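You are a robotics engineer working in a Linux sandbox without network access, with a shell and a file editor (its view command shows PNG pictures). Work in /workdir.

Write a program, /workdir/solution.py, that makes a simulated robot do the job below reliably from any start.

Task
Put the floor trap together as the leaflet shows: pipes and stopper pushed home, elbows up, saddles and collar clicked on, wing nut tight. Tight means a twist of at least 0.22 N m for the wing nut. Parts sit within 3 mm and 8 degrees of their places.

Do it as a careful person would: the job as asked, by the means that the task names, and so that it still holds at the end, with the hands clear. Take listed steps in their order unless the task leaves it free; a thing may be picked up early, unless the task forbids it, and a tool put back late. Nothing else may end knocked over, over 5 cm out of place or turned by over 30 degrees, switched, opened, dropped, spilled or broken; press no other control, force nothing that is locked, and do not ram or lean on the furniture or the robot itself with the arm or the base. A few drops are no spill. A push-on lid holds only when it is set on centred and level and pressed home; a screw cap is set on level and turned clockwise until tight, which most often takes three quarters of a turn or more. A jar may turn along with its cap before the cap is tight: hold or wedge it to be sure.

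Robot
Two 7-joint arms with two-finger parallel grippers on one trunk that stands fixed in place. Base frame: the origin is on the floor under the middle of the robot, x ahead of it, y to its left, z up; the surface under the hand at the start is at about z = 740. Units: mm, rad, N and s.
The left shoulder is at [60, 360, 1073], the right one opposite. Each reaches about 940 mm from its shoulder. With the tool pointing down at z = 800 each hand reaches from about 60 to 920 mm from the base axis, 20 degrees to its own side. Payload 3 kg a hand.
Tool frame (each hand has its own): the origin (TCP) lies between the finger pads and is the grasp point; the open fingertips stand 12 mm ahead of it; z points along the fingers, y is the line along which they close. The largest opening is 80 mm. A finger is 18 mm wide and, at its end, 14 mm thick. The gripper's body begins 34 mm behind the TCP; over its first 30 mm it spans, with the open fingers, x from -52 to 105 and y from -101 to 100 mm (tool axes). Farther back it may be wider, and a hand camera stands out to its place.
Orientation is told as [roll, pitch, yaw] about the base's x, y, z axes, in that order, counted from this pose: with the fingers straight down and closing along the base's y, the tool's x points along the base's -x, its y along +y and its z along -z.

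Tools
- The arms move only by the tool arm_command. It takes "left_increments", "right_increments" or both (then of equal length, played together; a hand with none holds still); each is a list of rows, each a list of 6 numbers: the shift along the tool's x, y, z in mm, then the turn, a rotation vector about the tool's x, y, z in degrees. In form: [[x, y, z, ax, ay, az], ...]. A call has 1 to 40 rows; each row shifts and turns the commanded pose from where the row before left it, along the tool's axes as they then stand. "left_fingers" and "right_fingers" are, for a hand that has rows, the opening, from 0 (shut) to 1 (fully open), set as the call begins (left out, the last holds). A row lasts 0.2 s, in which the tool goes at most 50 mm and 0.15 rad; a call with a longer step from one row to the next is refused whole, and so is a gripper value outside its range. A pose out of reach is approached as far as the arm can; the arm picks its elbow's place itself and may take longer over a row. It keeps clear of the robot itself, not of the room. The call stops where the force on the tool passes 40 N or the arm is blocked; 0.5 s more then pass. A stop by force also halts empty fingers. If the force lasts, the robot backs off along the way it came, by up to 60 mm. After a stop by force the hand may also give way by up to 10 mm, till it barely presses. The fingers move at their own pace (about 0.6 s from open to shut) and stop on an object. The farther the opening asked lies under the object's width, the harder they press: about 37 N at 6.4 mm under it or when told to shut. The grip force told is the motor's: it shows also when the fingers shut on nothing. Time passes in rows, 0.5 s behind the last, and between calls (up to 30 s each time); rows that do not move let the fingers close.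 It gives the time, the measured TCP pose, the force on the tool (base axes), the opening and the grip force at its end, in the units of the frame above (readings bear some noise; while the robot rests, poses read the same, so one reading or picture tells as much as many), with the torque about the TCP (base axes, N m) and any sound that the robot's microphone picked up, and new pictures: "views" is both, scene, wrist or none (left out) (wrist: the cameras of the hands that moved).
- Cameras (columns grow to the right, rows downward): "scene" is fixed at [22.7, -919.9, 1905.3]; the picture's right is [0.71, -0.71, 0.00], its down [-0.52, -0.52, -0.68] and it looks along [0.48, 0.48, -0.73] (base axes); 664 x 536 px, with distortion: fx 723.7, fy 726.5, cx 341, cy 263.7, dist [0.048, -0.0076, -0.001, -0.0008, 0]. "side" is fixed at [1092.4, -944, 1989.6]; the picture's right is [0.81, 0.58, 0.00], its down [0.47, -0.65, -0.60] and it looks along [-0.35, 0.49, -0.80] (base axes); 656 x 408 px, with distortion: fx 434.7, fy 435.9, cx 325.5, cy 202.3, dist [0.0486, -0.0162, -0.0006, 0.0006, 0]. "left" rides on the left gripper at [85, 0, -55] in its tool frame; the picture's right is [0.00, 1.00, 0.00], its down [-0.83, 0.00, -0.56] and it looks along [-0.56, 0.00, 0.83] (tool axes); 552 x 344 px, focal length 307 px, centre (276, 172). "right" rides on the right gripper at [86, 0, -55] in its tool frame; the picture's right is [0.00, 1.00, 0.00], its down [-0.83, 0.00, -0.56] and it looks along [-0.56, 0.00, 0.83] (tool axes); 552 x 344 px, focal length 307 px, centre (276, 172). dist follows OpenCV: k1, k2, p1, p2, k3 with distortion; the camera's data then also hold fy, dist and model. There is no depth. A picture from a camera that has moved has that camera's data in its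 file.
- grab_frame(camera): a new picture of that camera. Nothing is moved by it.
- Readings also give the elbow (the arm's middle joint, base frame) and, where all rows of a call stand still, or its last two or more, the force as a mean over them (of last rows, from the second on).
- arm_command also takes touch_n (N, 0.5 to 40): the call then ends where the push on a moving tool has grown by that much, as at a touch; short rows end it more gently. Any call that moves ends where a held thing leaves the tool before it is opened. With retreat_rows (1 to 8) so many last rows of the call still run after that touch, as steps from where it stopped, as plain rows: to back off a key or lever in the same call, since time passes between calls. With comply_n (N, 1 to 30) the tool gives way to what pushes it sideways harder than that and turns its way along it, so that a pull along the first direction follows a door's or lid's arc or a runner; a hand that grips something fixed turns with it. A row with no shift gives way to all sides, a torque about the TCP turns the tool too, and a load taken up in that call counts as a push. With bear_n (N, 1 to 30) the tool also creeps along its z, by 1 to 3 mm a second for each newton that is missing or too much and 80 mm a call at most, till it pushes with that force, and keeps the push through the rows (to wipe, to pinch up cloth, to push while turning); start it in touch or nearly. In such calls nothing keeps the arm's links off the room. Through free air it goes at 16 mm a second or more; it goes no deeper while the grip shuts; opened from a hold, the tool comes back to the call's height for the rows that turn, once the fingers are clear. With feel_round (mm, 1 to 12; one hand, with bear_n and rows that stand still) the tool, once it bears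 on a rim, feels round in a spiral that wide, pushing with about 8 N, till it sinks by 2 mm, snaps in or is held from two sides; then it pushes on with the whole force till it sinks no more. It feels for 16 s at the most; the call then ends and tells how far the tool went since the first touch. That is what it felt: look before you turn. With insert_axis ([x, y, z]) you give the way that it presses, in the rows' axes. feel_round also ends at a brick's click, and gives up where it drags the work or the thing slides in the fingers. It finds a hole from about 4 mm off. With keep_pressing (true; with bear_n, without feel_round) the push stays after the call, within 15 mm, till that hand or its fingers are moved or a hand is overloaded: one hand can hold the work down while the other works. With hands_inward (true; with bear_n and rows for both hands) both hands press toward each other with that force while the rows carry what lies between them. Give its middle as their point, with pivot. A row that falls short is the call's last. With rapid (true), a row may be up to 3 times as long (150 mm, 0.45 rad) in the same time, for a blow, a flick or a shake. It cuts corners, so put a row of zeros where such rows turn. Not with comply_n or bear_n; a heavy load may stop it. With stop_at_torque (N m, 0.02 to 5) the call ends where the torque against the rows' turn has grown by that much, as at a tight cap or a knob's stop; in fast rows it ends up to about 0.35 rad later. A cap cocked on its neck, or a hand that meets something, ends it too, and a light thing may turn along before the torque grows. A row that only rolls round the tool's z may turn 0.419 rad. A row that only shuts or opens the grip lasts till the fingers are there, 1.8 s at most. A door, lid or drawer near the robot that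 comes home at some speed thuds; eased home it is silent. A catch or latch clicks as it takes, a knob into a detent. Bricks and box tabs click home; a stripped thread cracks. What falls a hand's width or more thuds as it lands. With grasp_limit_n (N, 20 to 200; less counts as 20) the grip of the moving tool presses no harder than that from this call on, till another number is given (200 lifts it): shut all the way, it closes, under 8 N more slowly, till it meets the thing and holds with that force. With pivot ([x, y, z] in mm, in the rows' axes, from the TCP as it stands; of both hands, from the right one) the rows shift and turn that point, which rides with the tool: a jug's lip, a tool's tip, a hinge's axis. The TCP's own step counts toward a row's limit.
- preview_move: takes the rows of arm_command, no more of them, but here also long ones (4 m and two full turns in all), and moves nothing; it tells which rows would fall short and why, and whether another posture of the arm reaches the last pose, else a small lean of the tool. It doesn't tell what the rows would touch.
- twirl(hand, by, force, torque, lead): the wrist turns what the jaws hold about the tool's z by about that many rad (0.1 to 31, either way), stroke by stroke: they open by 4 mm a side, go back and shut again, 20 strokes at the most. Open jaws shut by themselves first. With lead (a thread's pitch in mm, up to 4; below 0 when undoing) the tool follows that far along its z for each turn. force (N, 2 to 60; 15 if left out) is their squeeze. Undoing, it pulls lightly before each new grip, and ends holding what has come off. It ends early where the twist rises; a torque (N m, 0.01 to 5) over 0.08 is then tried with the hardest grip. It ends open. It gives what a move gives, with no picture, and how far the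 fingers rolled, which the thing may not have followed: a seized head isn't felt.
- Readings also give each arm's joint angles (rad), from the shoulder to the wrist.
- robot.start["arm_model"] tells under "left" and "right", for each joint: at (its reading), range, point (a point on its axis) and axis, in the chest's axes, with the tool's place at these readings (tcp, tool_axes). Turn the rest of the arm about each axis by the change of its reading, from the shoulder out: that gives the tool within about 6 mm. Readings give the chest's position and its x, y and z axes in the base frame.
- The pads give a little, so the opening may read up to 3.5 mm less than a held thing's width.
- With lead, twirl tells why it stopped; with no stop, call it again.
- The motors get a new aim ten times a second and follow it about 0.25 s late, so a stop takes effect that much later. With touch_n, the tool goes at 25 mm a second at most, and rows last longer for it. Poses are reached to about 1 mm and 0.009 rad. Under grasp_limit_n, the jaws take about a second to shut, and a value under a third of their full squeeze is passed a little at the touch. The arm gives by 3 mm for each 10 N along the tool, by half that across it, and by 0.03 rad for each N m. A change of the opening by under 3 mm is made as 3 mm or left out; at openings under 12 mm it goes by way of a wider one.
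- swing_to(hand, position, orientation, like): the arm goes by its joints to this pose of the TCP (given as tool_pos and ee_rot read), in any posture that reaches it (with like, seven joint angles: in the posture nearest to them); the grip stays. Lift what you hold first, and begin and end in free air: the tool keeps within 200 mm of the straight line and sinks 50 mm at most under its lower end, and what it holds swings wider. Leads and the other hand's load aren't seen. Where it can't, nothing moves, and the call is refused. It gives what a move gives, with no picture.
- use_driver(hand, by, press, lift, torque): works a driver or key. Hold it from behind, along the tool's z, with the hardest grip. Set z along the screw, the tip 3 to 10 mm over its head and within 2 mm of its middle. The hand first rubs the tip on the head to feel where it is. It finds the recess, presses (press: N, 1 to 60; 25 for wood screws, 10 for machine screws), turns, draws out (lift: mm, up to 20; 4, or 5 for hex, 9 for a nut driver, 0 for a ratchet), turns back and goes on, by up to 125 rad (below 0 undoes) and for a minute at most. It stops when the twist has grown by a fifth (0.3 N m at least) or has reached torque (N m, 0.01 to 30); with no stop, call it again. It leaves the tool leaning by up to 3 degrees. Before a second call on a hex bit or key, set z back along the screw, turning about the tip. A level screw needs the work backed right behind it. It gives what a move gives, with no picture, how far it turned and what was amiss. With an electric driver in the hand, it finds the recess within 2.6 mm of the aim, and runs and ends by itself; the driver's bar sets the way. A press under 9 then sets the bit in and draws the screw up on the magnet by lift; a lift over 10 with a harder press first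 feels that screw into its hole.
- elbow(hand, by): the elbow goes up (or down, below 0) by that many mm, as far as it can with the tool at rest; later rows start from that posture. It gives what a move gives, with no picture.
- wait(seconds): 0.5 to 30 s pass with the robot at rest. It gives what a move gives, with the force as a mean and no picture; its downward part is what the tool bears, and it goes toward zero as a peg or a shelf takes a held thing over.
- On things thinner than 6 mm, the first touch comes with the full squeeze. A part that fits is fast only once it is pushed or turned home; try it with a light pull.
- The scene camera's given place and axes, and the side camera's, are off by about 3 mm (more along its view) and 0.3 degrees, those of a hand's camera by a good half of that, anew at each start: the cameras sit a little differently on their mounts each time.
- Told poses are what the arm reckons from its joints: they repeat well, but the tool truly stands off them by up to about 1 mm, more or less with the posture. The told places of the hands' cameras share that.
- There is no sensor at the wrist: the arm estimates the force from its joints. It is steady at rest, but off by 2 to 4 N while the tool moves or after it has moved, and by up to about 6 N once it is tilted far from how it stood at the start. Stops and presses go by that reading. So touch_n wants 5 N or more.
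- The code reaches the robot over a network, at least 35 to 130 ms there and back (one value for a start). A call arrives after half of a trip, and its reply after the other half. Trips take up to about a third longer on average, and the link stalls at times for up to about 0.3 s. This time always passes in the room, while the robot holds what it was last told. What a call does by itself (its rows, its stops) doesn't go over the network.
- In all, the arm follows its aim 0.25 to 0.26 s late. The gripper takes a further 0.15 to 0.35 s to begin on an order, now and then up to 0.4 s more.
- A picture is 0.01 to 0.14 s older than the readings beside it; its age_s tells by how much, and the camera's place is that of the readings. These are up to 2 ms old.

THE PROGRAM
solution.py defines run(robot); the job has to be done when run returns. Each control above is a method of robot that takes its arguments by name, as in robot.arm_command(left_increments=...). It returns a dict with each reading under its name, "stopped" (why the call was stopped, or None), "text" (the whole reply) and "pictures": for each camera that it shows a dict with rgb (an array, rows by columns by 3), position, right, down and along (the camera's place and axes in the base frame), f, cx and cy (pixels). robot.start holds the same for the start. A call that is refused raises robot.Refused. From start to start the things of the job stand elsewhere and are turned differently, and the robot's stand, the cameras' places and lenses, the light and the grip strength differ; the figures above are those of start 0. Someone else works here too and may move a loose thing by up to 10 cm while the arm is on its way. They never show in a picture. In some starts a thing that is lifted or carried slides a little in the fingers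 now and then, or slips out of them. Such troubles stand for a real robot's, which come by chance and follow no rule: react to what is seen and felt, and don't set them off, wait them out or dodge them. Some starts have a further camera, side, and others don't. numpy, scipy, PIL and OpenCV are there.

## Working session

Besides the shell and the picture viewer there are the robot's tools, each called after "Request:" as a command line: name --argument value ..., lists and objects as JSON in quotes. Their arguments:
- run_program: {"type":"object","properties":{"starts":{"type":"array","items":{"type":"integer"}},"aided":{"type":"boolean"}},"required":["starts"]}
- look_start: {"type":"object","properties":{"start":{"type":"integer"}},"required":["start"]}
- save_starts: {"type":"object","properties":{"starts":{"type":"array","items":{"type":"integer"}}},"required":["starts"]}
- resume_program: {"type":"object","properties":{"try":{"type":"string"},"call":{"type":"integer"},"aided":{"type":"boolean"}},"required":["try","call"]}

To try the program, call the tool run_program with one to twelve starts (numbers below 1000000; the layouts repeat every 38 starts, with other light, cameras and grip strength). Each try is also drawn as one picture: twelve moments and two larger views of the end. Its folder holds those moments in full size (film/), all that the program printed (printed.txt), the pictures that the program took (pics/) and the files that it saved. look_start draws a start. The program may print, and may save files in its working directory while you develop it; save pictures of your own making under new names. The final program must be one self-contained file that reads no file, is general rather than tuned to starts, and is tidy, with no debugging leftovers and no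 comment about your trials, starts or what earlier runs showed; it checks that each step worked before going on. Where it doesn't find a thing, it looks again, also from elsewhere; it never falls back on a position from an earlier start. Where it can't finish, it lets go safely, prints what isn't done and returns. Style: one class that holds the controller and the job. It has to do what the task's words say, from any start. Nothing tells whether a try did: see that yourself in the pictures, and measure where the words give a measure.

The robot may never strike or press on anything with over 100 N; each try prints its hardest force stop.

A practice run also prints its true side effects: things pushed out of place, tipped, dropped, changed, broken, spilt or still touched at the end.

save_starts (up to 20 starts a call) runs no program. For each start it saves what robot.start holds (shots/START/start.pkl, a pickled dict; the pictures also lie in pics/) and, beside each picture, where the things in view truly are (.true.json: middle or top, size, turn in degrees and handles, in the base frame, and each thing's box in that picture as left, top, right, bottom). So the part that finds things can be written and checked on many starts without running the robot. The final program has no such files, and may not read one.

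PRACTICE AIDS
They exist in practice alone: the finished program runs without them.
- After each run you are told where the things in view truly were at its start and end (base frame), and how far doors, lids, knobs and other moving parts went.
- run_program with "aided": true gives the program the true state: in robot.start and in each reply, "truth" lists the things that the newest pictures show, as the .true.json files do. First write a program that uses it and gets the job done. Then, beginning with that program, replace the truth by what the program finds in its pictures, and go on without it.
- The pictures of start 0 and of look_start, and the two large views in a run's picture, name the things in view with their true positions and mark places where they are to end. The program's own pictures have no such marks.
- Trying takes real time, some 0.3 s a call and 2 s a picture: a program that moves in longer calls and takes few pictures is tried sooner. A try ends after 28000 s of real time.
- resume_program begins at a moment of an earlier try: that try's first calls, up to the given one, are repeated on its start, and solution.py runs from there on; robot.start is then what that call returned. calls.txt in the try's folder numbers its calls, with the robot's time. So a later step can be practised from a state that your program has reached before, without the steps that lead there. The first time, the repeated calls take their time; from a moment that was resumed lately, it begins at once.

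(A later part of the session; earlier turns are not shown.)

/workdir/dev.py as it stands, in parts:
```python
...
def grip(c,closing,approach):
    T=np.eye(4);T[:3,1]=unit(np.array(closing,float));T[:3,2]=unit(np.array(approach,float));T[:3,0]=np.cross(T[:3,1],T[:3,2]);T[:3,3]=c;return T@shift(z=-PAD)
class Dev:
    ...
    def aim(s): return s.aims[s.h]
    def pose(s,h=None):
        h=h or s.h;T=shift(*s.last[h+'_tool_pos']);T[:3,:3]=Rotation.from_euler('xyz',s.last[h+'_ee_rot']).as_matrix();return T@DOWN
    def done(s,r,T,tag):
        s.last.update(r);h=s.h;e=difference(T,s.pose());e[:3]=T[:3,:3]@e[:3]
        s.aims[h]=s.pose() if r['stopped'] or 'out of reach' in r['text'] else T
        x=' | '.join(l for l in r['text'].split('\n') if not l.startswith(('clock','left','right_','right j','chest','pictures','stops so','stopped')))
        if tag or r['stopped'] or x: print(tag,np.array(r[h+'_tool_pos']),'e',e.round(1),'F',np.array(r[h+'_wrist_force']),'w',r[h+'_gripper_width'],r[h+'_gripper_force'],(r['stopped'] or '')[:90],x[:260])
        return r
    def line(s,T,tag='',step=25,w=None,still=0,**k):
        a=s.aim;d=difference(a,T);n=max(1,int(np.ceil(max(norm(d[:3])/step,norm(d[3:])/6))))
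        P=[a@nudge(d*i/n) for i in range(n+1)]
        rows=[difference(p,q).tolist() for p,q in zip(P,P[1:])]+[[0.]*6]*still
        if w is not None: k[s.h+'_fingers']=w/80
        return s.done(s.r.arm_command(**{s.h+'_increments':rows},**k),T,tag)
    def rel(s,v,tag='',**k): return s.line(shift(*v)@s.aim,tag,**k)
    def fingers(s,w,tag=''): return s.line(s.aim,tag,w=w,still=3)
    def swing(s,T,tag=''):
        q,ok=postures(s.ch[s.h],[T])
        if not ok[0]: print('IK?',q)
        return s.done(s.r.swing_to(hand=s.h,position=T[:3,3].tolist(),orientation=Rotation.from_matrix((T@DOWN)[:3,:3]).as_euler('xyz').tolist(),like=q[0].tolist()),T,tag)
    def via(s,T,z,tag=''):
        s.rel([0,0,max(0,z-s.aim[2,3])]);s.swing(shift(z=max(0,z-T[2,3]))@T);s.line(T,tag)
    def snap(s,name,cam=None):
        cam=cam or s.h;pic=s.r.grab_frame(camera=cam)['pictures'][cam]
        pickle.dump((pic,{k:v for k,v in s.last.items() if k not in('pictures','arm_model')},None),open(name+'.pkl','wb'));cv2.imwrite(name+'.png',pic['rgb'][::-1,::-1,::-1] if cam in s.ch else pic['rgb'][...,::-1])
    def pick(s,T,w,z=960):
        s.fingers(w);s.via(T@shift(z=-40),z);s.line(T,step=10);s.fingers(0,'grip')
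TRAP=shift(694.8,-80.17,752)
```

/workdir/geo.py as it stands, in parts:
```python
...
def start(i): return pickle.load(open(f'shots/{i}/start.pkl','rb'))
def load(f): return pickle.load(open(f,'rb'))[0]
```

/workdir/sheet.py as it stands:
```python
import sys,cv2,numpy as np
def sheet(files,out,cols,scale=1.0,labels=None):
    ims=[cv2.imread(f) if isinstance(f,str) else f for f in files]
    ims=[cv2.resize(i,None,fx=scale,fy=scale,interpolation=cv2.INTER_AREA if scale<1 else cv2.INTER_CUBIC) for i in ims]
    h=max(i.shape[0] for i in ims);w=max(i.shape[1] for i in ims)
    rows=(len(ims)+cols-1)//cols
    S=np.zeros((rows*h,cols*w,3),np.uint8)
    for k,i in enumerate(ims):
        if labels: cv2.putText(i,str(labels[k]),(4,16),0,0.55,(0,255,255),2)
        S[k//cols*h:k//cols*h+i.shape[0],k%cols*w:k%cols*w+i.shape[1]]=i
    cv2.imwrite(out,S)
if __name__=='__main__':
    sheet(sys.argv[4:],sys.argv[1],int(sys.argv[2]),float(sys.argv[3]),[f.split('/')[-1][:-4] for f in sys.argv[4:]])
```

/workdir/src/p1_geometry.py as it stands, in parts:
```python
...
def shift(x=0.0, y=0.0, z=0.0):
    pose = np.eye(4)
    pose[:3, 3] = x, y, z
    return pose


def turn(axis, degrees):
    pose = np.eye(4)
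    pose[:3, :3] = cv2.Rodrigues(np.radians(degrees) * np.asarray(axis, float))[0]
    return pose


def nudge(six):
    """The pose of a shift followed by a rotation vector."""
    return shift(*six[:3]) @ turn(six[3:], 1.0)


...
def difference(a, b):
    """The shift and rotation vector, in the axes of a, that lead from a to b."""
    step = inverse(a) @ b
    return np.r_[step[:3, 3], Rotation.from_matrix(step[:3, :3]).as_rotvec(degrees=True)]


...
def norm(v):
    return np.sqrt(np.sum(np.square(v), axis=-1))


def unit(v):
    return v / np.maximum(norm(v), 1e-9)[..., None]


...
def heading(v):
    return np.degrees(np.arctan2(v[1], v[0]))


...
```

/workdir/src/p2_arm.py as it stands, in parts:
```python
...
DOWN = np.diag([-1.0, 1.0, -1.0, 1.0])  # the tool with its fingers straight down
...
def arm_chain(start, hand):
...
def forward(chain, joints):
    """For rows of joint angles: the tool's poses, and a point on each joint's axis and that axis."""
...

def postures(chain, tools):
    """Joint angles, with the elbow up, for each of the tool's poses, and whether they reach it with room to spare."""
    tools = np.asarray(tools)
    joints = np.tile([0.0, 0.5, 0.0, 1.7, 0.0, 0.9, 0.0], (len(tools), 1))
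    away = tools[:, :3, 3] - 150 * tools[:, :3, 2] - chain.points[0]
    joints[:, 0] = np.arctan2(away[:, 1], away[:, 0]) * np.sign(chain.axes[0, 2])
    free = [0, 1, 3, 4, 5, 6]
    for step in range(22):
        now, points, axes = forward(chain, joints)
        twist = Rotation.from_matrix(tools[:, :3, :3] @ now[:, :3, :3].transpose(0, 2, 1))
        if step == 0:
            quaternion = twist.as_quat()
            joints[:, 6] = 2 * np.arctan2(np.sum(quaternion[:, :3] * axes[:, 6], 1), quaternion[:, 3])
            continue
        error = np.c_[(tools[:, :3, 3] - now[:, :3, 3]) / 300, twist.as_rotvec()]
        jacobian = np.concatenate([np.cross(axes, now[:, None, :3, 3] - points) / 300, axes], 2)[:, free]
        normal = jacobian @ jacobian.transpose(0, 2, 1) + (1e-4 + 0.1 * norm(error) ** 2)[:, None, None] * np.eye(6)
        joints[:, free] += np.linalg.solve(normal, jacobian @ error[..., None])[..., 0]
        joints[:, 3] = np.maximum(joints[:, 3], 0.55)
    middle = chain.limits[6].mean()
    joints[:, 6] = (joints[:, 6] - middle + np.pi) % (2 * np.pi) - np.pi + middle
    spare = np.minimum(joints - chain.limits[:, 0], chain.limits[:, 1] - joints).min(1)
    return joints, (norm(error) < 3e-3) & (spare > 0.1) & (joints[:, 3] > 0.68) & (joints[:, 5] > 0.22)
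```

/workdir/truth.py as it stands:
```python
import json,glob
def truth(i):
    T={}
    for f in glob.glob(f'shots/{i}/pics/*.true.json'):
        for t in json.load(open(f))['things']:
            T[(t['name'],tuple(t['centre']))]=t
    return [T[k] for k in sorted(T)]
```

```bash
cd /workdir; cat runs/011_start0/printed.txt | head -90; python3 sheet.py tmp/a.png 3 1 runs/011_start0/s0.png runs/011_start0/s4.png runs/011_start0/s8.png runs/011_start0/e.png runs/011_start0/f.png
```

```text
[[ -0.5    0.87   0.   695.5 ]
 [  0.87   0.5   -0.   -80.1 ]
 [ -0.     0.    -1.   927.3 ]
 [  0.     0.     0.     1.  ]]
back [695.3 -80.7 926. ] e [ 0.5 -0.5 -1.3 -0.3 -0.1 -0.5] F [-0.1 -1.9 -0.9] w 57.6 0.0  
   T [0.08, 0.03, 0.03] q7 -1.669 yaw -59.39238412496172
shut [695.5 -80.  926.7] e [ 0.7  0.2 -0.6 -0.2  0.  -0.4] F [ 1.7 -0.8  1. ] w 17.0 37.1  
turn [695.8 -80.4 926.3] e [ 1.  -0.2 -0.4 -0.2 -0.2 -0.1] F [ 4.1 -0.8  0.1] w 17.0 37.1  
   T [-0.13, -0.05, 0.04] q7 1.262 yaw 120.12591040882897
back [694.7 -79.9 925.2] e [-0.1  0.3 -1.5  0.   0.2 -0.5] F [-0.6 -0.3 -1.3] w 57.9 0.0  
   T [-0.1, -0.07, -0.1] q7 -1.658 yaw -59.4496799044748
shut [695.2 -79.9 925.1] e [ 0.4  0.3 -1.6  0.   0.2 -0.5] F [ 0.5  1.5 -0.7] w 17.0 37.2  
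turn [695.6 -80.4 925. ] e [ 0.8 -0.2 -1.1 -0.1 -0.1 -0.1] F [ 3.  -1.3  0.3] w 17.0 36.7  
   T [-0.15, -0.01, 0.02] q7 1.26 yaw 120.12591040882897
back [694.6 -80.5 924. ] e [-0.2 -0.3 -2.1  0.   0.3 -0.7] F [-1.  -0.7 -1. ] w 57.8 0.0  
   T [-0.11, 0.0, 0.0] q7 -1.662 yaw -59.277792565935535
shut [695.2 -79.9 924.7] e [ 0.4  0.3 -1.4  0.   0.  -0.4] F [ 2.9  0.9 -1.2] w 17.0 37.3  
turn [695.8 -80.7 924.2] e [ 1.  -0.5 -1.2 -0.3 -0.2 -0.1] F [ 1.5 -1.3  2.4] w 17.0 37.0  
   T [-0.2, -0.14, 0.06] q7 1.258 yaw 120.18320618834206
back [695.1 -80.2 924.2] e [ 0.3 -0.  -1.2 -0.  -0.1 -0.8] F [-0.6 -1.1 -2.2] w 57.9 0.1  
   T [-0.11, -0.11, -0.03] q7 -1.669 yaw -59.10590522739632
shut [695.4 -80.  923.9] e [ 0.6  0.2 -1.5 -0.  -0.1 -0.1] F [ 1.3  0.3 -2.4] w 17.0 37.2  
turn [695.4 -80.4 923.5] e [ 0.6 -0.2 -1.3 -0.2 -0.2  0.2] F [ 3.  -1.1  0.6] w 17.0 37.4  
   T [-0.09, 0.01, 0.07] q7 1.265 yaw 119.89672729077667
back [694.8 -79.9 922.3] e [ 0.   0.3 -2.5  0.1  0.2 -0.4] F [ 0.  -0.9 -2. ] w 57.8 0.0  
   T [-0.12, -0.06, 0.09] q7 -1.653 yaw -59.506975683987875
shut [695.3 -79.8 922.7] e [ 0.5  0.4 -2.1  0.2  0.2 -0.3] F [ 2.8  0.1 -1.4] w 17.0 37.1  
turn [695.6 -80.5 922.5] e [ 0.8 -0.3 -1.7 -0.2  0.  -0.1] F [ 1.9 -1.2  1.5] w 17.0 36.7  
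   T [-0.18, 0.01, -0.06] q7 1.257 yaw 120.12591040882897
back [694.5 -80.1 921.7] e [-0.3  0.1 -2.5 -0.2  0.1 -0.7] F [-0.3 -0.8 -1.4] w 57.6 0.0  
   T [-0.07, 0.09, 0.18] q7 -1.662 yaw -59.277792565935535
shut [695.1 -79.9 921.6] e [ 0.3  0.3 -2.6  0.2 -0.1 -0.3] F [ 0.4  1.6 -0.2] w 17.0 36.9  
turn [695.5 -80.4 921.1] e [ 0.7 -0.2 -2.5 -0.1 -0.2 -0. ] F [ 2.3 -1.2 -1.9] w 17.0 37.4  
   T [-0.04, -0.05, 0.07] q7 1.262 yaw 120.0686146293159
back [694.4 -80.4 920.5] e [-0.4 -0.2 -3.1 -0.1  0.1 -0.4] F [-0.3 -0.7 -0.3] w 57.8 0.1  
   T [-0.08, 0.12, -0.07] q7 -1.658 yaw -59.50697568398786
shut [695.4 -80.2 920.8] e [ 0.6 -0.  -2.8  0.   0.  -0.3] F [ 3.5  0.9 -0.2] w 17.0 37.4  
turn [695.5 -80.3 920.4] e [ 0.7 -0.1 -2.6 -0.2 -0.1 -0. ] F [ 2.7 -1.5  1.6] w 17.0 36.9  
   T [-0.24, 0.15, 0.16] q7 1.26 yaw 120.06861462931587
back [694.2 -79.9 920.5] e [-0.6  0.3 -2.5  0.   0.3 -0.7] F [-1.1 -0.6  0.5] w 58.4 0.0  
   T [-0.05, 0.03, -0.04] q7 -1.655 yaw -59.22049678642246
shut [695.4 -79.8 920.1] e [ 0.6  0.4 -2.9 -0.  -0.1 -0.3] F [-0.1 -0.5  0.1] w 17.0 36.3  
turn [695.7 -80.6 919.8] e [ 0.9 -0.4 -2.5 -0.2 -0.2  0.1] F [ 2.1 -1.3  1.4] w 17.0 36.6  
   T [-0.11, 0.18, 0.02] q7 1.265 yaw 120.01131884980282
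back [694.5 -80.2 919.1] e [-0.3 -0.  -3.2  0.1  0.2 -0.7] F [-0.4 -1.6 -0.6] w 58.4 0.0  
   T [-0.04, -0.03, 0.09] q7 -1.667 yaw -59.22049678642247
shut [695.2 -79.8 919. ] e [ 0.4  0.4 -3.3  0.2  0.2 -0.2] F [ 2.1  0.8 -0.3] w 17.0 36.9  
turn [695.7 -80.9 918.7] e [ 0.9 -0.7 -3.  -0.3 -0.   0. ] F [ 4.6 -1.5  0.6] w 17.0 36.7  
   T [-0.1, 0.18, 0.09] q7 1.26 yaw 120.0686146293159
back [694.7 -80.2 918.3] e [-0.1 -0.  -3.4  0.   0.2 -0.7] F [ 0.4 -0.1 -0.5] w 58.1 0.0  
   T [-0.05, -0.14, 0.11] q7 -1.655 yaw -59.22049678642247
shut [695.5 -80.1 918.6] e [ 0.7  0.1 -3.1  0.   0.2 -0.3] F [ 3.2  0.6 -1.2] w 17.0 36.9  
turn [695.8 -80.4 918.2] e [ 1.  -0.2 -2.9 -0.2 -0.2  0.2] F [ 1.6 -1.8  1.8] w 17.0 37.3  
   T [-0.08, -0.06, -0.02] q7 1.269 yaw 119.89672729077667
back [694.9 -80.  917.2] e [ 0.1  0.2 -3.9 -0.1  0.1 -0.7] F [-0.3 -0.5 -1.1] w 58.1 0.0  
   T [-0.21, 0.06, 0.0] q7 -1.662 yaw -59.27779256593555
shut [695.2 -80.  917. ] e [ 0.4  0.2 -4.1 -0.1  0.1 -0.3] F [ 1.   0.3 -0.5] w 17.0 36.8  
turn [694.6 -80.4 917.1] e [ -0.2  -0.2  -3.4   0.    0.  -58.7] F [-1.6 -0.3 -0.7] w 16.6 37.1 stopped in row 7 (right hand): the torque grew by the amount asked; the commanded pose is  
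   T [-0.02, 0.11, 0.11] q7 0.314 yaw 178.79678863022528
clock: 319.4
left_tool_pos: [399.9, 450.0, 1049.9]
left_ee_rot: [-0.002, 0.002, 0.002]
left_wrist_force: [-0.3, -2.4, -0.4]
left_wrist_torque: [0.29, -0.08, -0.11]
left_gripper_width: 80.0
left_gripper_force: 0.0
left_joint angles: [-0.246, -0.593, -0.012, 2.697, -0.007, 1.04, -0.251]
left_elbow: [-45.0, 335.0, 1381.0]
right_tool_pos: [694.6, -80.4, 917.1]
right_ee_rot: [0.0, 0.0, -0.021]
right_wrist_force: [-1.6, -0.3, -0.7]
right_wrist_torque: [-0.02, 0.11, 0.11]
right_gripper_width: 16.6
right_gripper_force: 37.1
right_joint angles: [0.66, 0.627, -0.297, 1.599, 0.213, 0.946, 0.314]
right_elbow: [271.9, -226.0, 1282.9]
right joints allow a turn about the tool's z of: [2.094, -4.538]
chest position: [0.0, -0.1, 1072.9]
chest axes: [[1.0, 0.0, 0.0], [0.0, 1.0, 0.0], [0.0, 0.0, 1.0]]
stopped in row 7 (right hand): the torque grew by the amount asked; the commanded pose is now the measured one
[0.08, 0.03, 0.23]
```

View /workdir/tmp/a.png

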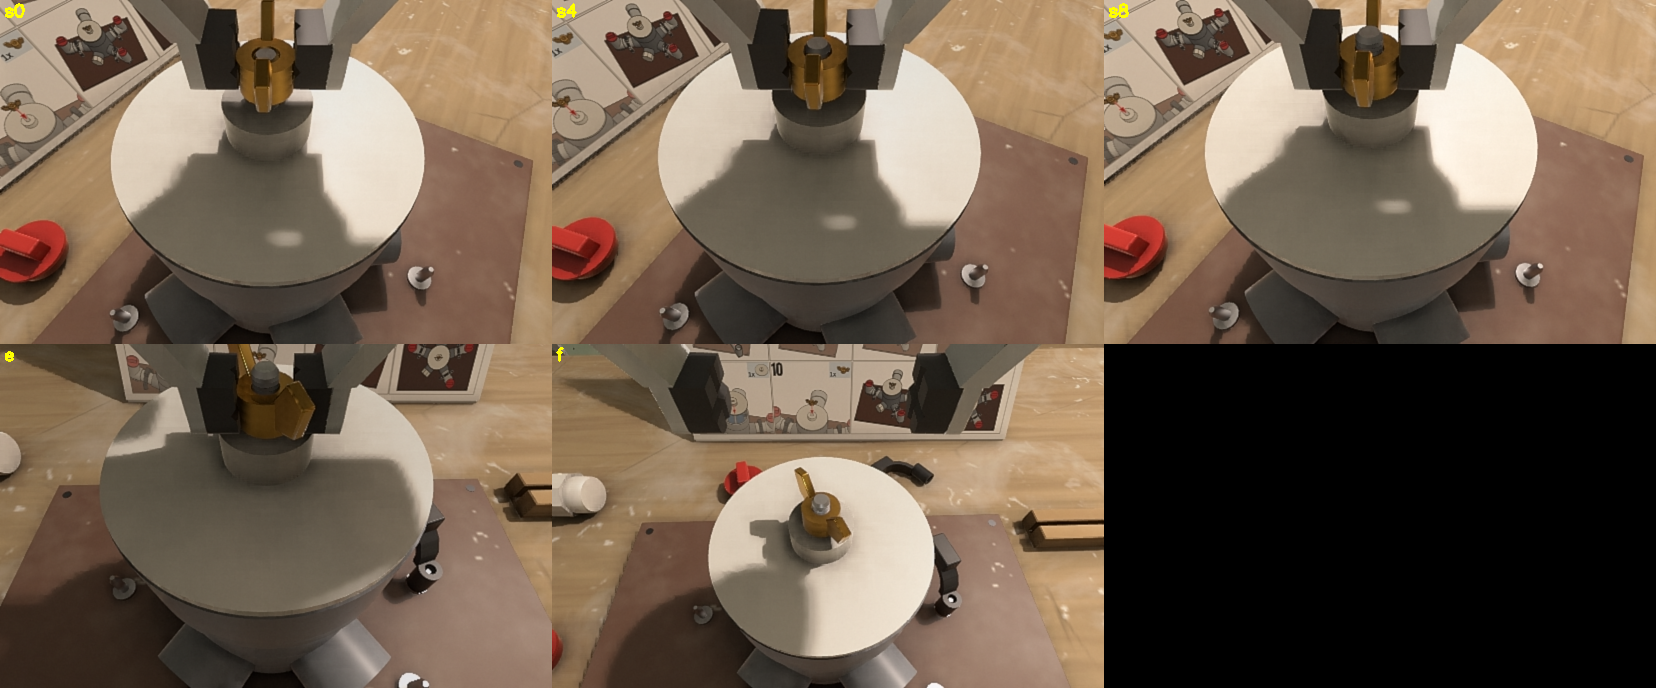

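```bash
cd /workdir; tail -14 runs/011_start0/calls.txt; python3 - <<'EOF'
import re
s=open('dev.py').read()
s=s.replace("""        rows=[difference(p,q).tolist() for p,q in zip(P,P[1:])]+[[0.]*6]*still
""","""        rows=[];c=a
        for q in P[1:]:
            e=difference(c,q).round(1);rows.append(e.tolist());c=c@nudge(e)
        rows+=[[0.]*6]*still;T=c
""")
open('dev.py','w').write(s)
EOF
cat > exp.py <<'EOF'
def run(robot):
    d=Dev(robot,'right')
    def roll(deg,dz,tag,n=1,still=0,**k):
        rows=[[0,0,dz/n,0,0,deg/n]]*n+[[0]*6]*still
        T=d.aim
        for r in rows: T=T@nudge(np.array(r))
        r=d.done(robot.arm_command(right_increments=rows,**k),T,'')
        print(tag,'T',r['right_wrist_torque'],'yaw %.1f aim %.1f'%(heading(d.pose()[:3,0]),heading(d.aim[:3,0])),r['right_gripper_width'],r['right_gripper_force'])
        return r
    for i in range(40):
        r=roll(6 if i<12 else 3,0,'t',still=4)
        if i%8==7: d.snap('s%d'%i)
        if r['right_wrist_torque'][2]>1.1 or 'heard' in r['text']: break
    d.snap('e')
    d.fingers(58);d.rel([0,0,60]);d.snap('f')
    p=d.pose()
    robot.arm_command(right_increments=[[0.14,0,0,0,0,0.14]]*40);d.last.update(robot.arm_command(right_increments=[[0]*6]))
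    print(difference(p,d.pose()))
EOF
cat src/p1_geometry.py src/p2_arm.py dev.py exp.py > solution.py
```

```text
216 302.5 s grab_frame
217 304.5 s arm_command
218 306.9 s arm_command
219 308.8 s arm_command
220 311.2 s arm_command
221 313.0 s arm_command
222 315.3 s arm_command
223 317.3 s arm_command
224 319.4 s arm_command
225 320.9 s wait
226 321.0 s grab_frame
227 322.8 s arm_command
228 324.0 s arm_command
229 324.0 s grab_frame
```

Request:
resume_program --try "011_start0" --call 223

```text
start 0: the program ran to its end; ended at 393 s after 51 calls; force stops 0; side effects: none; picture: runs/012_start0/film.png
truly, at the start (base frame, mm): test bung middle [559.0, 162.0, 756.0], turned 79.0 degrees; test bung middle [852.0, 9.0, 756.0], turned -167.0 degrees; test bung middle [668.0, 167.0, 756.0], turned -107.0 degrees; siphon baffle middle [782.0, -355.0, 787.0], turned -90.0 degrees; sealing lid middle [676.0, -575.0, 752.0], turned 77.0 degrees; inlet branch middle [571.0, 292.0, 777.0], turned 179.0 degrees; pipe saddle middle [548.0, -542.0, 748.0], turned -84.0 degrees; inlet branch middle [653.0, 303.0, 777.0], turned 173.0 degrees; pipe saddle middle [807.0, -554.0, 748.0], turned 20.0 degrees; inlet branch middle [730.0, 283.0, 777.0], turned -178.0 degrees; pipe saddle middle [860.0, -169.0, 748.0], turned 36.0 degrees; blanking stopper middle [832.0, 193.0, 763.0], turned 178.0 degrees; outlet pipe middle [818.0, 295.0, 772.0], turned -180.0 degrees; riser collar middle [939.0, -485.0, 759.0], turned 171.0 degrees; wing nut middle [564.0, -389.0, 750.0], turned 14.0 degrees
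truly, at the end (base frame, mm): test bung middle [559.0, 162.0, 756.0], turned 79.0 degrees; test bung middle [852.0, 9.0, 756.0], turned -167.0 degrees; test bung middle [668.0, 167.0, 756.0], turned -107.0 degrees; sealing lid middle [695.0, -80.0, 892.0], turned 73.0 degrees; inlet branch middle [571.0, 292.0, 777.0], turned 179.0 degrees; pipe saddle middle [727.0, -178.0, 784.0], turned -72.0 degrees; inlet branch middle [653.0, 303.0, 777.0], turned 173.0 degrees; pipe saddle middle [807.0, -554.0, 748.0], turned 20.0 degrees; inlet branch middle [730.0, 283.0, 777.0], turned -178.0 degrees; pipe saddle middle [860.0, -169.0, 748.0], turned 36.0 degrees; blanking stopper middle [832.0, 193.0, 763.0], turned 178.0 degrees; outlet pipe middle [818.0, 295.0, 772.0], turned -180.0 degrees; riser collar middle [695.0, -80.0, 868.0], turned 166.0 degrees; wing nut middle [695.0, -80.0, 915.0], turned -176.0 degrees; leaflet middle [1028.0, -122.0, 873.0], turned -91.0 degrees
t T [-0.3, 0.09, -0.01] yaw -65.5 aim -65.7 17.0 37.3
t T [-0.21, 0.22, -0.02] yaw -71.5 aim -71.7 17.0 37.0
t T [-0.2, 0.14, 0.09] yaw -77.8 aim -77.7 17.0 37.3
t T [-0.29, 0.1, 0.06] yaw -83.4 aim -83.7 17.0 37.3
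t T [-0.18, 0.08, 0.01] yaw -89.6 aim -89.7 17.0 36.9
t T [-0.13, 0.06, 0.15] yaw -95.8 aim -95.7 17.0 37.5
t T [-0.19, 0.05, 0.05] yaw -101.9 aim -101.7 17.0 37.4
t T [-0.17, 0.02, 0.24] yaw -107.6 aim -107.7 17.0 36.9
t T [-0.11, -0.13, 0.09] yaw -113.5 aim -113.7 17.0 37.0
t T [-0.14, 0.07, 0.13] yaw -119.5 aim -119.7 17.0 36.7
t T [-0.12, 0.03, 0.14] yaw -125.6 aim -125.7 17.0 36.9
t T [-0.08, 0.11, 0.02] yaw -131.8 aim -131.7 16.8 37.2
t T [-0.09, 0.05, -0.03] yaw -134.8 aim -134.7 16.6 37.0
t T [-0.12, 0.02, 0.0] yaw -137.7 aim -137.7 16.5 37.2
t T [-0.08, -0.09, -0.11] yaw -141.0 aim -140.7 16.2 36.9
t T [0.05, 0.27, -0.07] yaw -143.5 aim -143.7 16.0 36.8
t T [-0.33, 0.04, 0.11] yaw -146.4 aim -146.7 16.0 37.0
t T [-0.11, 0.2, 0.16] yaw -149.4 aim -149.7 16.0 36.6
t T [-0.15, -0.02, 0.04] yaw -152.6 aim -152.7 16.0 37.1
t T [0.09, -0.07, 0.22] yaw -155.2 aim -155.7 16.2 37.4
t T [-0.37, -0.17, 0.1] yaw -158.2 aim -158.7 16.2 36.9
t T [-0.02, -0.05, 0.3] yaw -161.3 aim -161.7 16.2 36.9
t T [-0.18, 0.1, 0.21] yaw -164.1 aim -164.7 16.2 36.9
t T [-0.29, 0.13, 0.26] yaw -167.3 aim -167.7 16.2 37.0
t T [-0.37, 0.08, 0.12] yaw -170.5 aim -170.7 16.3 37.1
t T [-0.29, -0.05, 0.11] yaw -173.3 aim -173.7 16.6 37.2
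t T [-0.36, -0.1, 0.39] yaw -176.1 aim -176.7 16.8 37.1
t T [-0.44, 0.0, 0.37] yaw -179.4 aim -179.7 17.0 36.6
t T [-0.14, -0.19, 0.37] yaw 177.8 aim 177.3 17.0 36.8
t T [-0.07, -0.18, 0.31] yaw 174.9 aim 174.3 17.0 37.0
t T [-0.06, -0.22, 0.4] yaw 171.9 aim 171.3 17.0 36.8
t T [0.05, -0.15, 0.52] yaw 169.0 aim 168.3 17.0 37.3
t T [-0.22, 0.0, 0.52] yaw 166.2 aim 165.3 17.0 37.0
t T [-0.46, 0.17, 0.67] yaw 163.2 aim 162.3 17.1 37.1
t T [-0.15, -0.31, 0.76] yaw 160.5 aim 159.3 17.3 36.8
t T [-0.05, -0.36, 0.76] yaw 157.6 aim 156.3 17.3 36.9
t T [-0.05, -0.39, 0.85] yaw 154.5 aim 153.3 17.4 37.0
t T [-0.1, -0.42, 0.86] yaw 151.7 aim 150.3 17.4 36.8
t T [-0.3, 0.31, 0.97] yaw 148.8 aim 147.3 17.6 36.5
t T [-0.29, 0.14, 1.12] yaw 146.0 aim 144.3 17.8 37.3
[4.36 0.93 0.29 0.   0.08 5.61]
```

```bash
cd /workdir; python3 - <<'EOF'
import pickle,numpy as np,cv2
st=pickle.load(open('shots/0/start.pkl','rb'))
p=st['pictures']['scene'];print({k:v for k,v in p.items() if k!='rgb'})
def g(u,v,z=740):
    d=np.array(p['along'])+np.array(p['right'])*(u-p['cx'])/p['f']+np.array(p['down'])*(v-p['cy'])/p['f'];o=np.array(p['position']);return (o+d*(z-o[2])/d[2]).round()
for uv in[(649,304),(445,529),(120,213),(250,350)]: print(uv,g(*uv))
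from truth import truth
for i in range(38):
    T=truth(i);b=[t for t in T if t['name']=='siphon baffle'];l=[t for t in T if t['name']=='leaflet']
    print(i,[ (np.array(t['centre'])+[-87,275,0])[:2].round() for t in b][:1],[(t['centre'],t.get('size'),t.get('turn_deg',t.get('turn'))) for t in l][:1],len(T))
print(T[0])
EOF
cat > exp.py <<'EOF'
def press(d,n,lim,v):
    for i in range(n):
        r=d.rel(v,'in')
        if -np.dot(r[d.h+'_wrist_force'],unit(np.array(v)))>lim or r['stopped']: break
def lean(deg): return turn(Y,deg)
def run(robot):
    d=Dev(robot,'right');d.swing(shift(400,-450,1050)@DOWN)
    d.h='left'
    TL=shift(1.4,-0.5,0)@TRAP
    # outlet: left takes it by the middle
    P=shift(819.2,294.1,770.9)@turn(Z,90.15)@turn(Y,-1.7)
    G=grip([0,0,0],X*0+Y,-Z);G=turn(Y,0)@G
    G=grip([0,0,0],-Y,-Z)
    print('cam',(P@G)[:3,0])
    d.pick(P@G,72,980);d.rel([0,0,40]);d.snap('o0')
    Q=shift(490,-20,767.5)@turn(Z,20)@turn(Y,-2.6)
    Q=shift(465,-20,766.9)@turn(Z,90)@turn(Y,-2.6)
    d.via(shift(z=8)@Q@G,1000,'over');d.rel([0,0,-10],'down',step=2,touch_n=6);d.fingers(58);d.snap('o1');d.fingers(75);d.rel([0,0,80]);d.snap('o2');robot.wait(seconds=5);d.snap('o3')
    # stopper
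    P=shift(833.1,192.6,762.4)@turn(Z,88)
    G=grip([10,0,0],-Y,turn(Y,25)[:3,:3]@-Z)
    print('cam',(P@G)[:3,0],(P@G)[:3,2])
    d.pick(P@G,66,980);d.rel([0,0,40]);d.snap('s0')
    S=TL@turn(Z,144)@shift(81+21.5+5,0,25)
    d.via(shift(z=30)@S@G,1020,'over');d.line(S@G,'front');d.snap('s1');press(d,20,34,-2.5*S[:3,0]);d.snap('s2');d.line(d.pose());d.fingers(62);d.line(d.aim@shift(z=-60));d.snap('s3')
    # branch
    P=shift(572.8,328.7,764.7)@turn(Z,89.25)@turn(Y,-3.3)
    G=grip([0,0,19],Y,turn(Y,0)[:3,:3]@-Z)
    print('cam',(P@G)[:3,0],(P@G)[:3,2])
    d.pick(P@G,68,1000);d.rel([0,0,60]);d.snap('b0')
    S=TL@turn(Z,72)@shift(81+97.5+5,0,25.5)
    d.via(shift(z=30)@S@G,1020,'over');d.line(S@G,'front');d.snap('b1');press(d,22,34,-2.5*S[:3,0]);d.snap('b2');d.line(d.pose());d.fingers(66);d.rel([0,0,70]);d.snap('b3')
    d.rel([0,0,100]);d.snap('b4')
EOF
cat src/p1_geometry.py src/p2_arm.py dev.py exp.py > solution.py
python3 - <<'EOF'
exec(open('/workdir/src/p1_geometry.py').read());exec(open('/workdir/src/p2_arm.py').read());exec(open('/workdir/dev.py').read())
st=pickle.load(open('/workdir/shots/0/start.pkl','rb'));ch=arm_chain(st,'left')
for name,P,G in [('out',shift(819.2,294.1,770.9)@turn(Z,90.15)@turn(Y,-1.7),grip([0,0,0],-Y,-Z)),('stop',shift(833.1,192.6,762.4)@turn(Z,88),grip([10,0,0],-Y,turn(Y,25)[:3,:3]@-Z)),('stop in',TRAP@turn(Z,144)@shift(107,0,25),grip([10,0,0],-Y,turn(Y,25)[:3,:3]@-Z)),('br',shift(572.8,328.7,764.7)@turn(Z,89.25),grip([0,0,19],Y,-Z)),('br in',TRAP@turn(Z,72)@shift(183,0,25),grip([0,0,19],Y,-Z))]:
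    T=P@G;print(name,T[:3,3],'x',T[:3,0],'z',T[:3,2],postures(ch,[T]))
EOF
```

```text
{'position': array([  22.7, -919.9, 1905.3]), 'right': array([ 0.7075, -0.7068,  0.    ]), 'down': array([-0.5156, -0.5161, -0.684 ]), 'along': array([ 0.4834,  0.4839, -0.7295]), 'f': 723.7, 'cx': 341.0, 'cy': 263.7, 'fy': 726.5, 'dist': array([ 0.048 , -0.0076, -0.001 , -0.0008,  0.    ]), 'model': 'radial', 'age_s': 0.068}
(649, 304) [1170. -686.  740.]
(445, 529) [ 494. -690.  740.]
(120, 213) [542. 338. 740.]
(250, 350) [ 501. -185.  740.]
0 [array([695., -80.])] [] 15
1 [array([644.,  70.])] [] 15
2 [array([644., -80.])] [] 15
3 [array([644., -80.])] [] 15
4 [array([644., -80.])] [] 15
5 [array([694.,  20.])] [] 15
6 [array([695.,  20.])] [] 15
7 [array([694., -80.])] [] 15
8 [array([644., -80.])] [] 15
9 [array([644.,  20.])] [] 15
10 [array([694., -30.])] [] 15
11 [array([645., -80.])] [] 15
12 [array([695.,  70.])] [] 15
13 [array([644., -80.])] [] 15
14 [array([644., -80.])] [] 15
15 [array([644., -30.])] [] 15
16 [array([694.,  70.])] [] 15
17 [array([644., -30.])] [] 15
18 [array([644., -80.])] [] 15
19 [array([644., -30.])] [] 15
20 [array([694.,  70.])] [] 15
21 [array([694.,  20.])] [] 15
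22 [array([694.,  20.])] [] 15
23 [array([644., -80.])] [] 15
24 [array([644., -80.])] [] 15
25 [array([645.,  20.])] [] 15
26 [array([644.,  20.])] [] 15
27 [array([644.,  20.])] [] 15
28 [array([ 694., -130.])] [] 15
29 [array([645., -80.])] [] 15
30 [array([695., -30.])] [] 15
31 [array([644., -80.])] [] 15
32 [array([644., -80.])] [] 15
33 [array([644., -80.])] [] 15
34 [array([644., -30.])] [] 15
35 [array([644.,  70.])] [] 15
36 [array([644., -30.])] [] 15
37 [array([694.,  20.])] [] 15
{'name': 'blanking stopper', 'centre': [855.0, 220.0, 763.0], 'size': [45.0, 45.0, 43.0], 'yaw': -156.0, 'tilt': 90, 'foot_top_z': [740.0, 785.0], 'box': [217, 235, 246, 261]}
out [819.2  293.98 774.9 ] x [-0.    1.    0.03] z [-0.    0.03 -1.  ] (array([[ 0.09,  1.09,  0.  ,  1.13, -0.04,  0.93, -1.45]]), array([ True]))
stop [833.51 204.28 766.03] x [ 0.03  0.91 -0.42] z [-0.01 -0.42 -0.91] (array([[ 0.12,  1.24,  0.  ,  0.89,  0.51,  1.03, -1.76]]), array([ True]))
stop in [598.78 -10.41 780.63] x [-0.73  0.53 -0.42] z [ 0.34 -0.25 -0.91] (array([[ 0.68,  0.72,  0.  ,  2.02,  0.53, -0.04, -0.48]]), array([False]))
br [572.8 328.7 787.7] x [-0.01 -1.    0.  ] z [ 0.  0. -1.] (array([[0.06, 0.44, 0.  , 2.33, 0.  , 0.37, 1.62]]), array([ True]))
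br in [751.35  93.87 800.  ] x [-0.31 -0.95  0.  ] z [ 0.  0. -1.] (array([[0.37, 0.95, 0.  , 1.32, 0.  , 0.88, 1.62]]), array([ True]))
```

```bash
cd /workdir; python3 - <<'EOF'
s=open('src/p2_arm.py').read()
i=s.index('def postures')
s=s[:i]+'''def postures(chain, tools):
    """Joint angles, with the elbow up, for each of the tool's poses, and whether they reach it with room to spare."""
    tools = np.asarray(tools)
    joints = np.tile([0.0, 0.5, 0.0, 1.7, 0.0, 0.9, 0.0], (len(tools), 1))
    away = tools[:, :3, 3] - 150 * tools[:, :3, 2] - chain.points[0]
    joints[:, 0] = np.arctan2(away[:, 1], away[:, 0]) * np.sign(chain.axes[0, 2])
    straighten = np.array([0, 0, 1.0, 0, 0.3, 0, 0])
    for step in range(16):
        now, points, axes = forward(chain, joints)
        twist = Rotation.from_matrix(tools[:, :3, :3] @ now[:, :3, :3].transpose(0, 2, 1))
        if step == 0:
            quaternion = twist.as_quat()
            joints[:, 6] = 2 * np.arctan2(np.sum(quaternion[:, :3] * axes[:, 6], 1), quaternion[:, 3])
            continue
        error = np.c_[(tools[:, :3, 3] - now[:, :3, 3]) / 300, twist.as_rotvec()]
        jacobian = np.concatenate([np.cross(axes, now[:, None, :3, 3] - points) / 300, axes], 2)
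        pull = straighten * 0.02 * 0.6 ** step
        damping = pull + (0.02 * 0.6 ** step + 0.1 * norm(error) ** 2)[:, None]
        normal = jacobian @ jacobian.transpose(0, 2, 1) + damping[:, None] * np.eye(7)
        joints += np.linalg.solve(normal, jacobian @ error[..., None] - (pull * joints)[..., None])[..., 0]
        joints[:, 3] = np.maximum(joints[:, 3], 0.55)
    middle = chain.limits[6].mean()
    joints[:, 6] = (joints[:, 6] - middle + np.pi) % (2 * np.pi) - np.pi + middle
    spare = np.minimum(joints - chain.limits[:, 0], chain.limits[:, 1] - joints).min(1)
    return joints, (norm(error) < 3e-3) & (spare > 0.1) & (joints[:, 3] > 0.68)
'''
open('src/p2_arm.py','w').write(s)
s=open('dev.py').read()
s=s.replace("e=difference(c,q).round(1);","e=difference(c,q).round(2);e[:3]=e[:3].round(1);")
open('dev.py','w').write(s)
s=open('exp.py').read()
s=s.replace('''    Q=shift(490,-20,767.5)@turn(Z,20)@turn(Y,-2.6)
    Q=shift(465,-20,766.9)@turn(Z,90)@turn(Y,-2.6)
''','''    Q=shift(585,-220,779.3)@turn(Y,-2.6)
''')
s=s.replace('''    # stopper
''','''    d.rel([0,0,120]);d.swing(shift(450,400,1050)@DOWN);d.h='right'
    G=grip([36,0,0],-Y,turn(Y,-25)[:3,:3]@-Z);Q=shift(-1.4,.5,0)@Q
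    d.pick(Q@G,76,1000);d.rel([0,0,30]);d.snap('o4')
    S=TRAP@shift(85+50+5,0,62)
    d.via(shift(z=30)@S@G,1020,'over');d.line(S@G,'front');d.snap('o5');press(d,20,34,-2.5*S[:3,0]);d.snap('o6');d.line(d.pose());d.fingers(74);d.rel([0,0,60]);d.snap('o7')
    d.rel([-50,0,150]);d.swing(shift(400,-450,1050)@DOWN);d.h='left'
    # stopper
''')
open('exp.py','w').write(s)
EOF
cat src/p1_geometry.py src/p2_arm.py dev.py exp.py > solution.py
python3 - <<'EOF'
exec(open('/workdir/src/p1_geometry.py').read());exec(open('/workdir/src/p2_arm.py').read());exec(open('/workdir/dev.py').read())
st=pickle.load(open('/workdir/shots/0/start.pkl','rb'));ch=arm_chain(st,'left');cr=arm_chain(st,'right');print(ch.limits)
G=grip([36,0,0],-Y,turn(Y,-25)[:3,:3]@-Z)
for c,name,P,G in [(cr,'o',shift(585,-220,779.3),G),(cr,'o',TRAP@shift(140,0,62),G),(ch,'put',shift(585,-220,779.3),grip([0,0,0],-Y,-Z)),(ch,'stop',shift(833.1,192.6,762.4)@turn(Z,88),grip([10,0,0],-Y,turn(Y,25)[:3,:3]@-Z)),(ch,'stop in',TRAP@turn(Z,144)@shift(107,0,25),grip([10,0,0],-Y,turn(Y,25)[:3,:3]@-Z)),(ch,'br',shift(572.8,328.7,764.7)@turn(Z,89.25),grip([0,0,19],Y,-Z)),(ch,'br in',TRAP@turn(Z,72)@shift(183,0,25),grip([0,0,19],Y,-Z))]:
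    T=P@G;print(name,T[:3,3],'x',T[:3,0],'z',T[:3,2],postures(c,[T]))
EOF
```

```text
[[-2.86  2.86]
 [-1.73  1.73]
 [-2.86  2.86]
 [ 0.1   3.04]
 [-2.86  2.86]
 [-0.58  3.12]
 [-3.65  2.08]]
o [ 619.31 -220.    782.93] x [0.91 0.   0.42] z [ 0.42  0.   -0.91] (array([[ 0.52,  0.6 , -0.22,  2.32,  0.14, -0.19, -2.92]]), array([ True]))
o [869.11 -80.17 817.63] x [0.91 0.   0.42] z [ 0.42  0.   -0.91] (array([[ 0.38,  1.21, -0.07,  0.92, -0.16,  0.61, -2.65]]), array([ True]))
put [ 585.  -220.   783.3] x [1. 0. 0.] z [ 0.  0. -1.] (array([[ 0.83,  1.17,  0.  ,  0.94,  0.  ,  1.02, -2.31]]), array([ True]))
stop [833.51 204.28 766.03] x [ 0.03  0.91 -0.42] z [-0.01 -0.42 -0.91] (array([[ 0.05,  1.25,  0.12,  0.9 ,  0.38,  1.01, -1.72]]), array([ True]))
stop in [598.78 -10.41 780.63] x [-0.73  0.53 -0.42] z [ 0.34 -0.25 -0.91] (array([[ 0.58,  0.71,  0.02,  2.05,  0.  , -0.06, -0.04]]), array([ True]))
br [572.8 328.7 787.7] x [-0.01 -1.    0.  ] z [ 0.  0. -1.] (array([[0.06, 0.44, 0.  , 2.33, 0.  , 0.37, 1.62]]), array([ True]))
br in [751.35  93.87 800.  ] x [-0.31 -0.95  0.  ] z [ 0.  0. -1.] (array([[0.37, 0.95, 0.  , 1.32, 0.  , 0.88, 1.62]]), array([ True]))
```

Request:
run_program --starts '[0]'

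```text
start 0: the program ran to its end; ended at 150 s after 116 calls; force stops 1, the hardest at 48 N; side effects: none; picture: runs/013_start0/film.png
truly, at the start (base frame, mm): test bung middle [559.0, 162.0, 756.0], turned 79.0 degrees; test bung middle [852.0, 9.0, 756.0], turned -167.0 degrees; test bung middle [668.0, 167.0, 756.0], turned -107.0 degrees; siphon baffle middle [782.0, -355.0, 787.0], turned -90.0 degrees; sealing lid middle [676.0, -575.0, 752.0], turned 77.0 degrees; inlet branch middle [571.0, 292.0, 777.0], turned 179.0 degrees; pipe saddle middle [548.0, -542.0, 748.0], turned -84.0 degrees; inlet branch middle [653.0, 303.0, 777.0], turned 173.0 degrees; pipe saddle middle [807.0, -554.0, 748.0], turned 20.0 degrees; inlet branch middle [730.0, 283.0, 777.0], turned -178.0 degrees; pipe saddle middle [860.0, -169.0, 748.0], turned 36.0 degrees; blanking stopper middle [832.0, 193.0, 763.0], turned 178.0 degrees; outlet pipe middle [818.0, 295.0, 772.0], turned -180.0 degrees; riser collar middle [939.0, -485.0, 759.0], turned 171.0 degrees; wing nut middle [564.0, -389.0, 750.0], turned 14.0 degrees
truly, at the end (base frame, mm): test bung middle [559.0, 162.0, 756.0], turned 79.0 degrees; test bung middle [852.0, 9.0, 756.0], turned -167.0 degrees; test bung middle [668.0, 167.0, 756.0], turned -107.0 degrees; siphon baffle middle [782.0, -355.0, 787.0], turned -90.0 degrees; sealing lid middle [676.0, -575.0, 752.0], turned 77.0 degrees; inlet branch middle [732.0, 34.0, 791.0], turned 162.0 degrees; pipe saddle middle [548.0, -542.0, 748.0], turned -84.0 degrees; inlet branch middle [653.0, 303.0, 777.0], turned 173.0 degrees; pipe saddle middle [807.0, -554.0, 748.0], turned 20.0 degrees; inlet branch middle [730.0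, 283.0, 777.0], turned -178.0 degrees; pipe saddle middle [860.0, -169.0, 748.0], turned 36.0 degrees; blanking stopper middle [630.0, -33.0, 777.0], turned -126.0 degrees; outlet pipe middle [854.0, -88.0, 767.0], turned 99.0 degrees; riser collar middle [939.0, -485.0, 759.0], turned 171.0 degrees; wing nut middle [564.0, -389.0, 750.0], turned 14.0 degrees; leaflet middle [1028.0, -122.0, 873.0], turned -91.0 degrees
 47.2 37.1  hardest press of base, trunk or arm so far: 37 N
in [746.6  75.1 800.4] e [-0.1  0.3 -0.1 -0.1 -0.1 -0. ] F [-1.2 -0.6 -3.2] w 47.2 37.1  hardest press of base, trunk or arm so far: 37 N
in [745.8  72.6 800.2] e [-0.2  0.1 -0.3  0.   0.  -0. ] F [-1.6 -0.9 -1.9] w 47.2 37.0  hardest press of base, trunk or arm so far: 37 N
in [745.   69.8 800.2] e [-0.2 -0.3 -0.3 -0.1  0.  -0. ] F [-3.2 -0.7 -2.7] w 47.2 36.5  hardest press of base, trunk or arm so far: 37 N
in [744.7  68.6 799.9] e [ 0.3  0.9 -0.6  0.   0.  -0.1] F [-1.7  3.  -2.2] w 47.2 36.7  hardest press of base, trunk or arm so far: 37 N
in [744.7  68.5 800.1] e [ 1.1  3.2 -0.4 -0.1 -0.1 -0.1] F [-1.1  5.5 -1.7] w 47.2 37.5  hardest press of base, trunk or arm so far: 37 N
in [744.7  68.3 800.1] e [ 1.8  5.4 -0.4 -0.2 -0.2 -0.2] F [-0.9  9.1 -2.5] w 47.2 37.4  hardest press of base, trunk or arm so far: 37 N
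in [744.7  68.2 800.4] e [ 2.6  7.6 -0.1 -0.2 -0.3 -0.1] F [-1.2 13.1 -0.7] w 47.2 36.6  hardest press of base, trunk or arm so far: 37 N
in [744.6  68.  800.7] e [ 3.3  9.8  0.2 -0.2 -0.4 -0.1] F [-0.9 15.2 -0.4] w 47.2 36.9  hardest press of base, trunk or arm so far: 37 N
in [744.5  67.9 800.8] e [ 4.  12.1  0.3 -0.2 -0.4 -0.1] F [ 1.1 20.2  0.3] w 47.2 36.9  hardest press of base, trunk or arm so far: 37 N
in [743.5  67.5 799.5] e [ 3.7 14.1 -1.  -0.2  0.3 -0.4] F [-1.  23.1 -1.1] w 47.2 37.3  heard: snap | hardest press of base, trunk or arm so far: 37 N
in [743.4  67.4 799.5] e [ 4.4 16.3 -1.  -0.2  0.3 -0.4] F [ 0.9 29.3 -2.7] w 47.2 36.6  hardest press of base, trunk or arm so far: 37 N
in [743.   67.1 799.4] e [ 4.8 18.4 -1.1 -0.1  0.7 -0.3] F [ 0.4 25.9 -3.4] w 47.2 36.4  hardest press of base, trunk or arm so far: 37 N
in [742.8  66.7 799.4] e [ 5.3 20.4 -1.1  0.1  1.1 -0.2] F [ 0.3 -1.3 -2.6] w 47.2 37.3 stopped in row 1 (left hand): the force on the tool passed its limit at 48 N (the readings hardest press of base, trunk or arm so far: 37 N
 [742.8  66.7 799.4] e [ 0.   0.   0.  -0.  -0.1  0. ] F [-0.9  0.7 -1.4] w 47.2 37.0  hardest press of base, trunk or arm so far: 37 N
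 [743.   66.4 800. ] e [ 0.2 -0.3  0.6 -0.1 -0.4  0.1] F [-0.6 -0.2 -0.7] w 66.2 0.1  hardest press of base, trunk or arm so far: 37 N
 [743.1  66.  869.3] e [ 0.3 -0.7 -0.1 -0.1 -0.4  0.1] F [-2.7 -1.1 -1.7] w 66.2 0.1  hardest press of base, trunk or arm so far: 37 N
 [742.4  64.9 969.5] e [-0.4 -1.8  0.1 -0.1 -0.4  0.1] F [-1.4 -1.5 -1.4] w 66.2 0.0  hardest press of base, trunk or arm so far: 37 N
```

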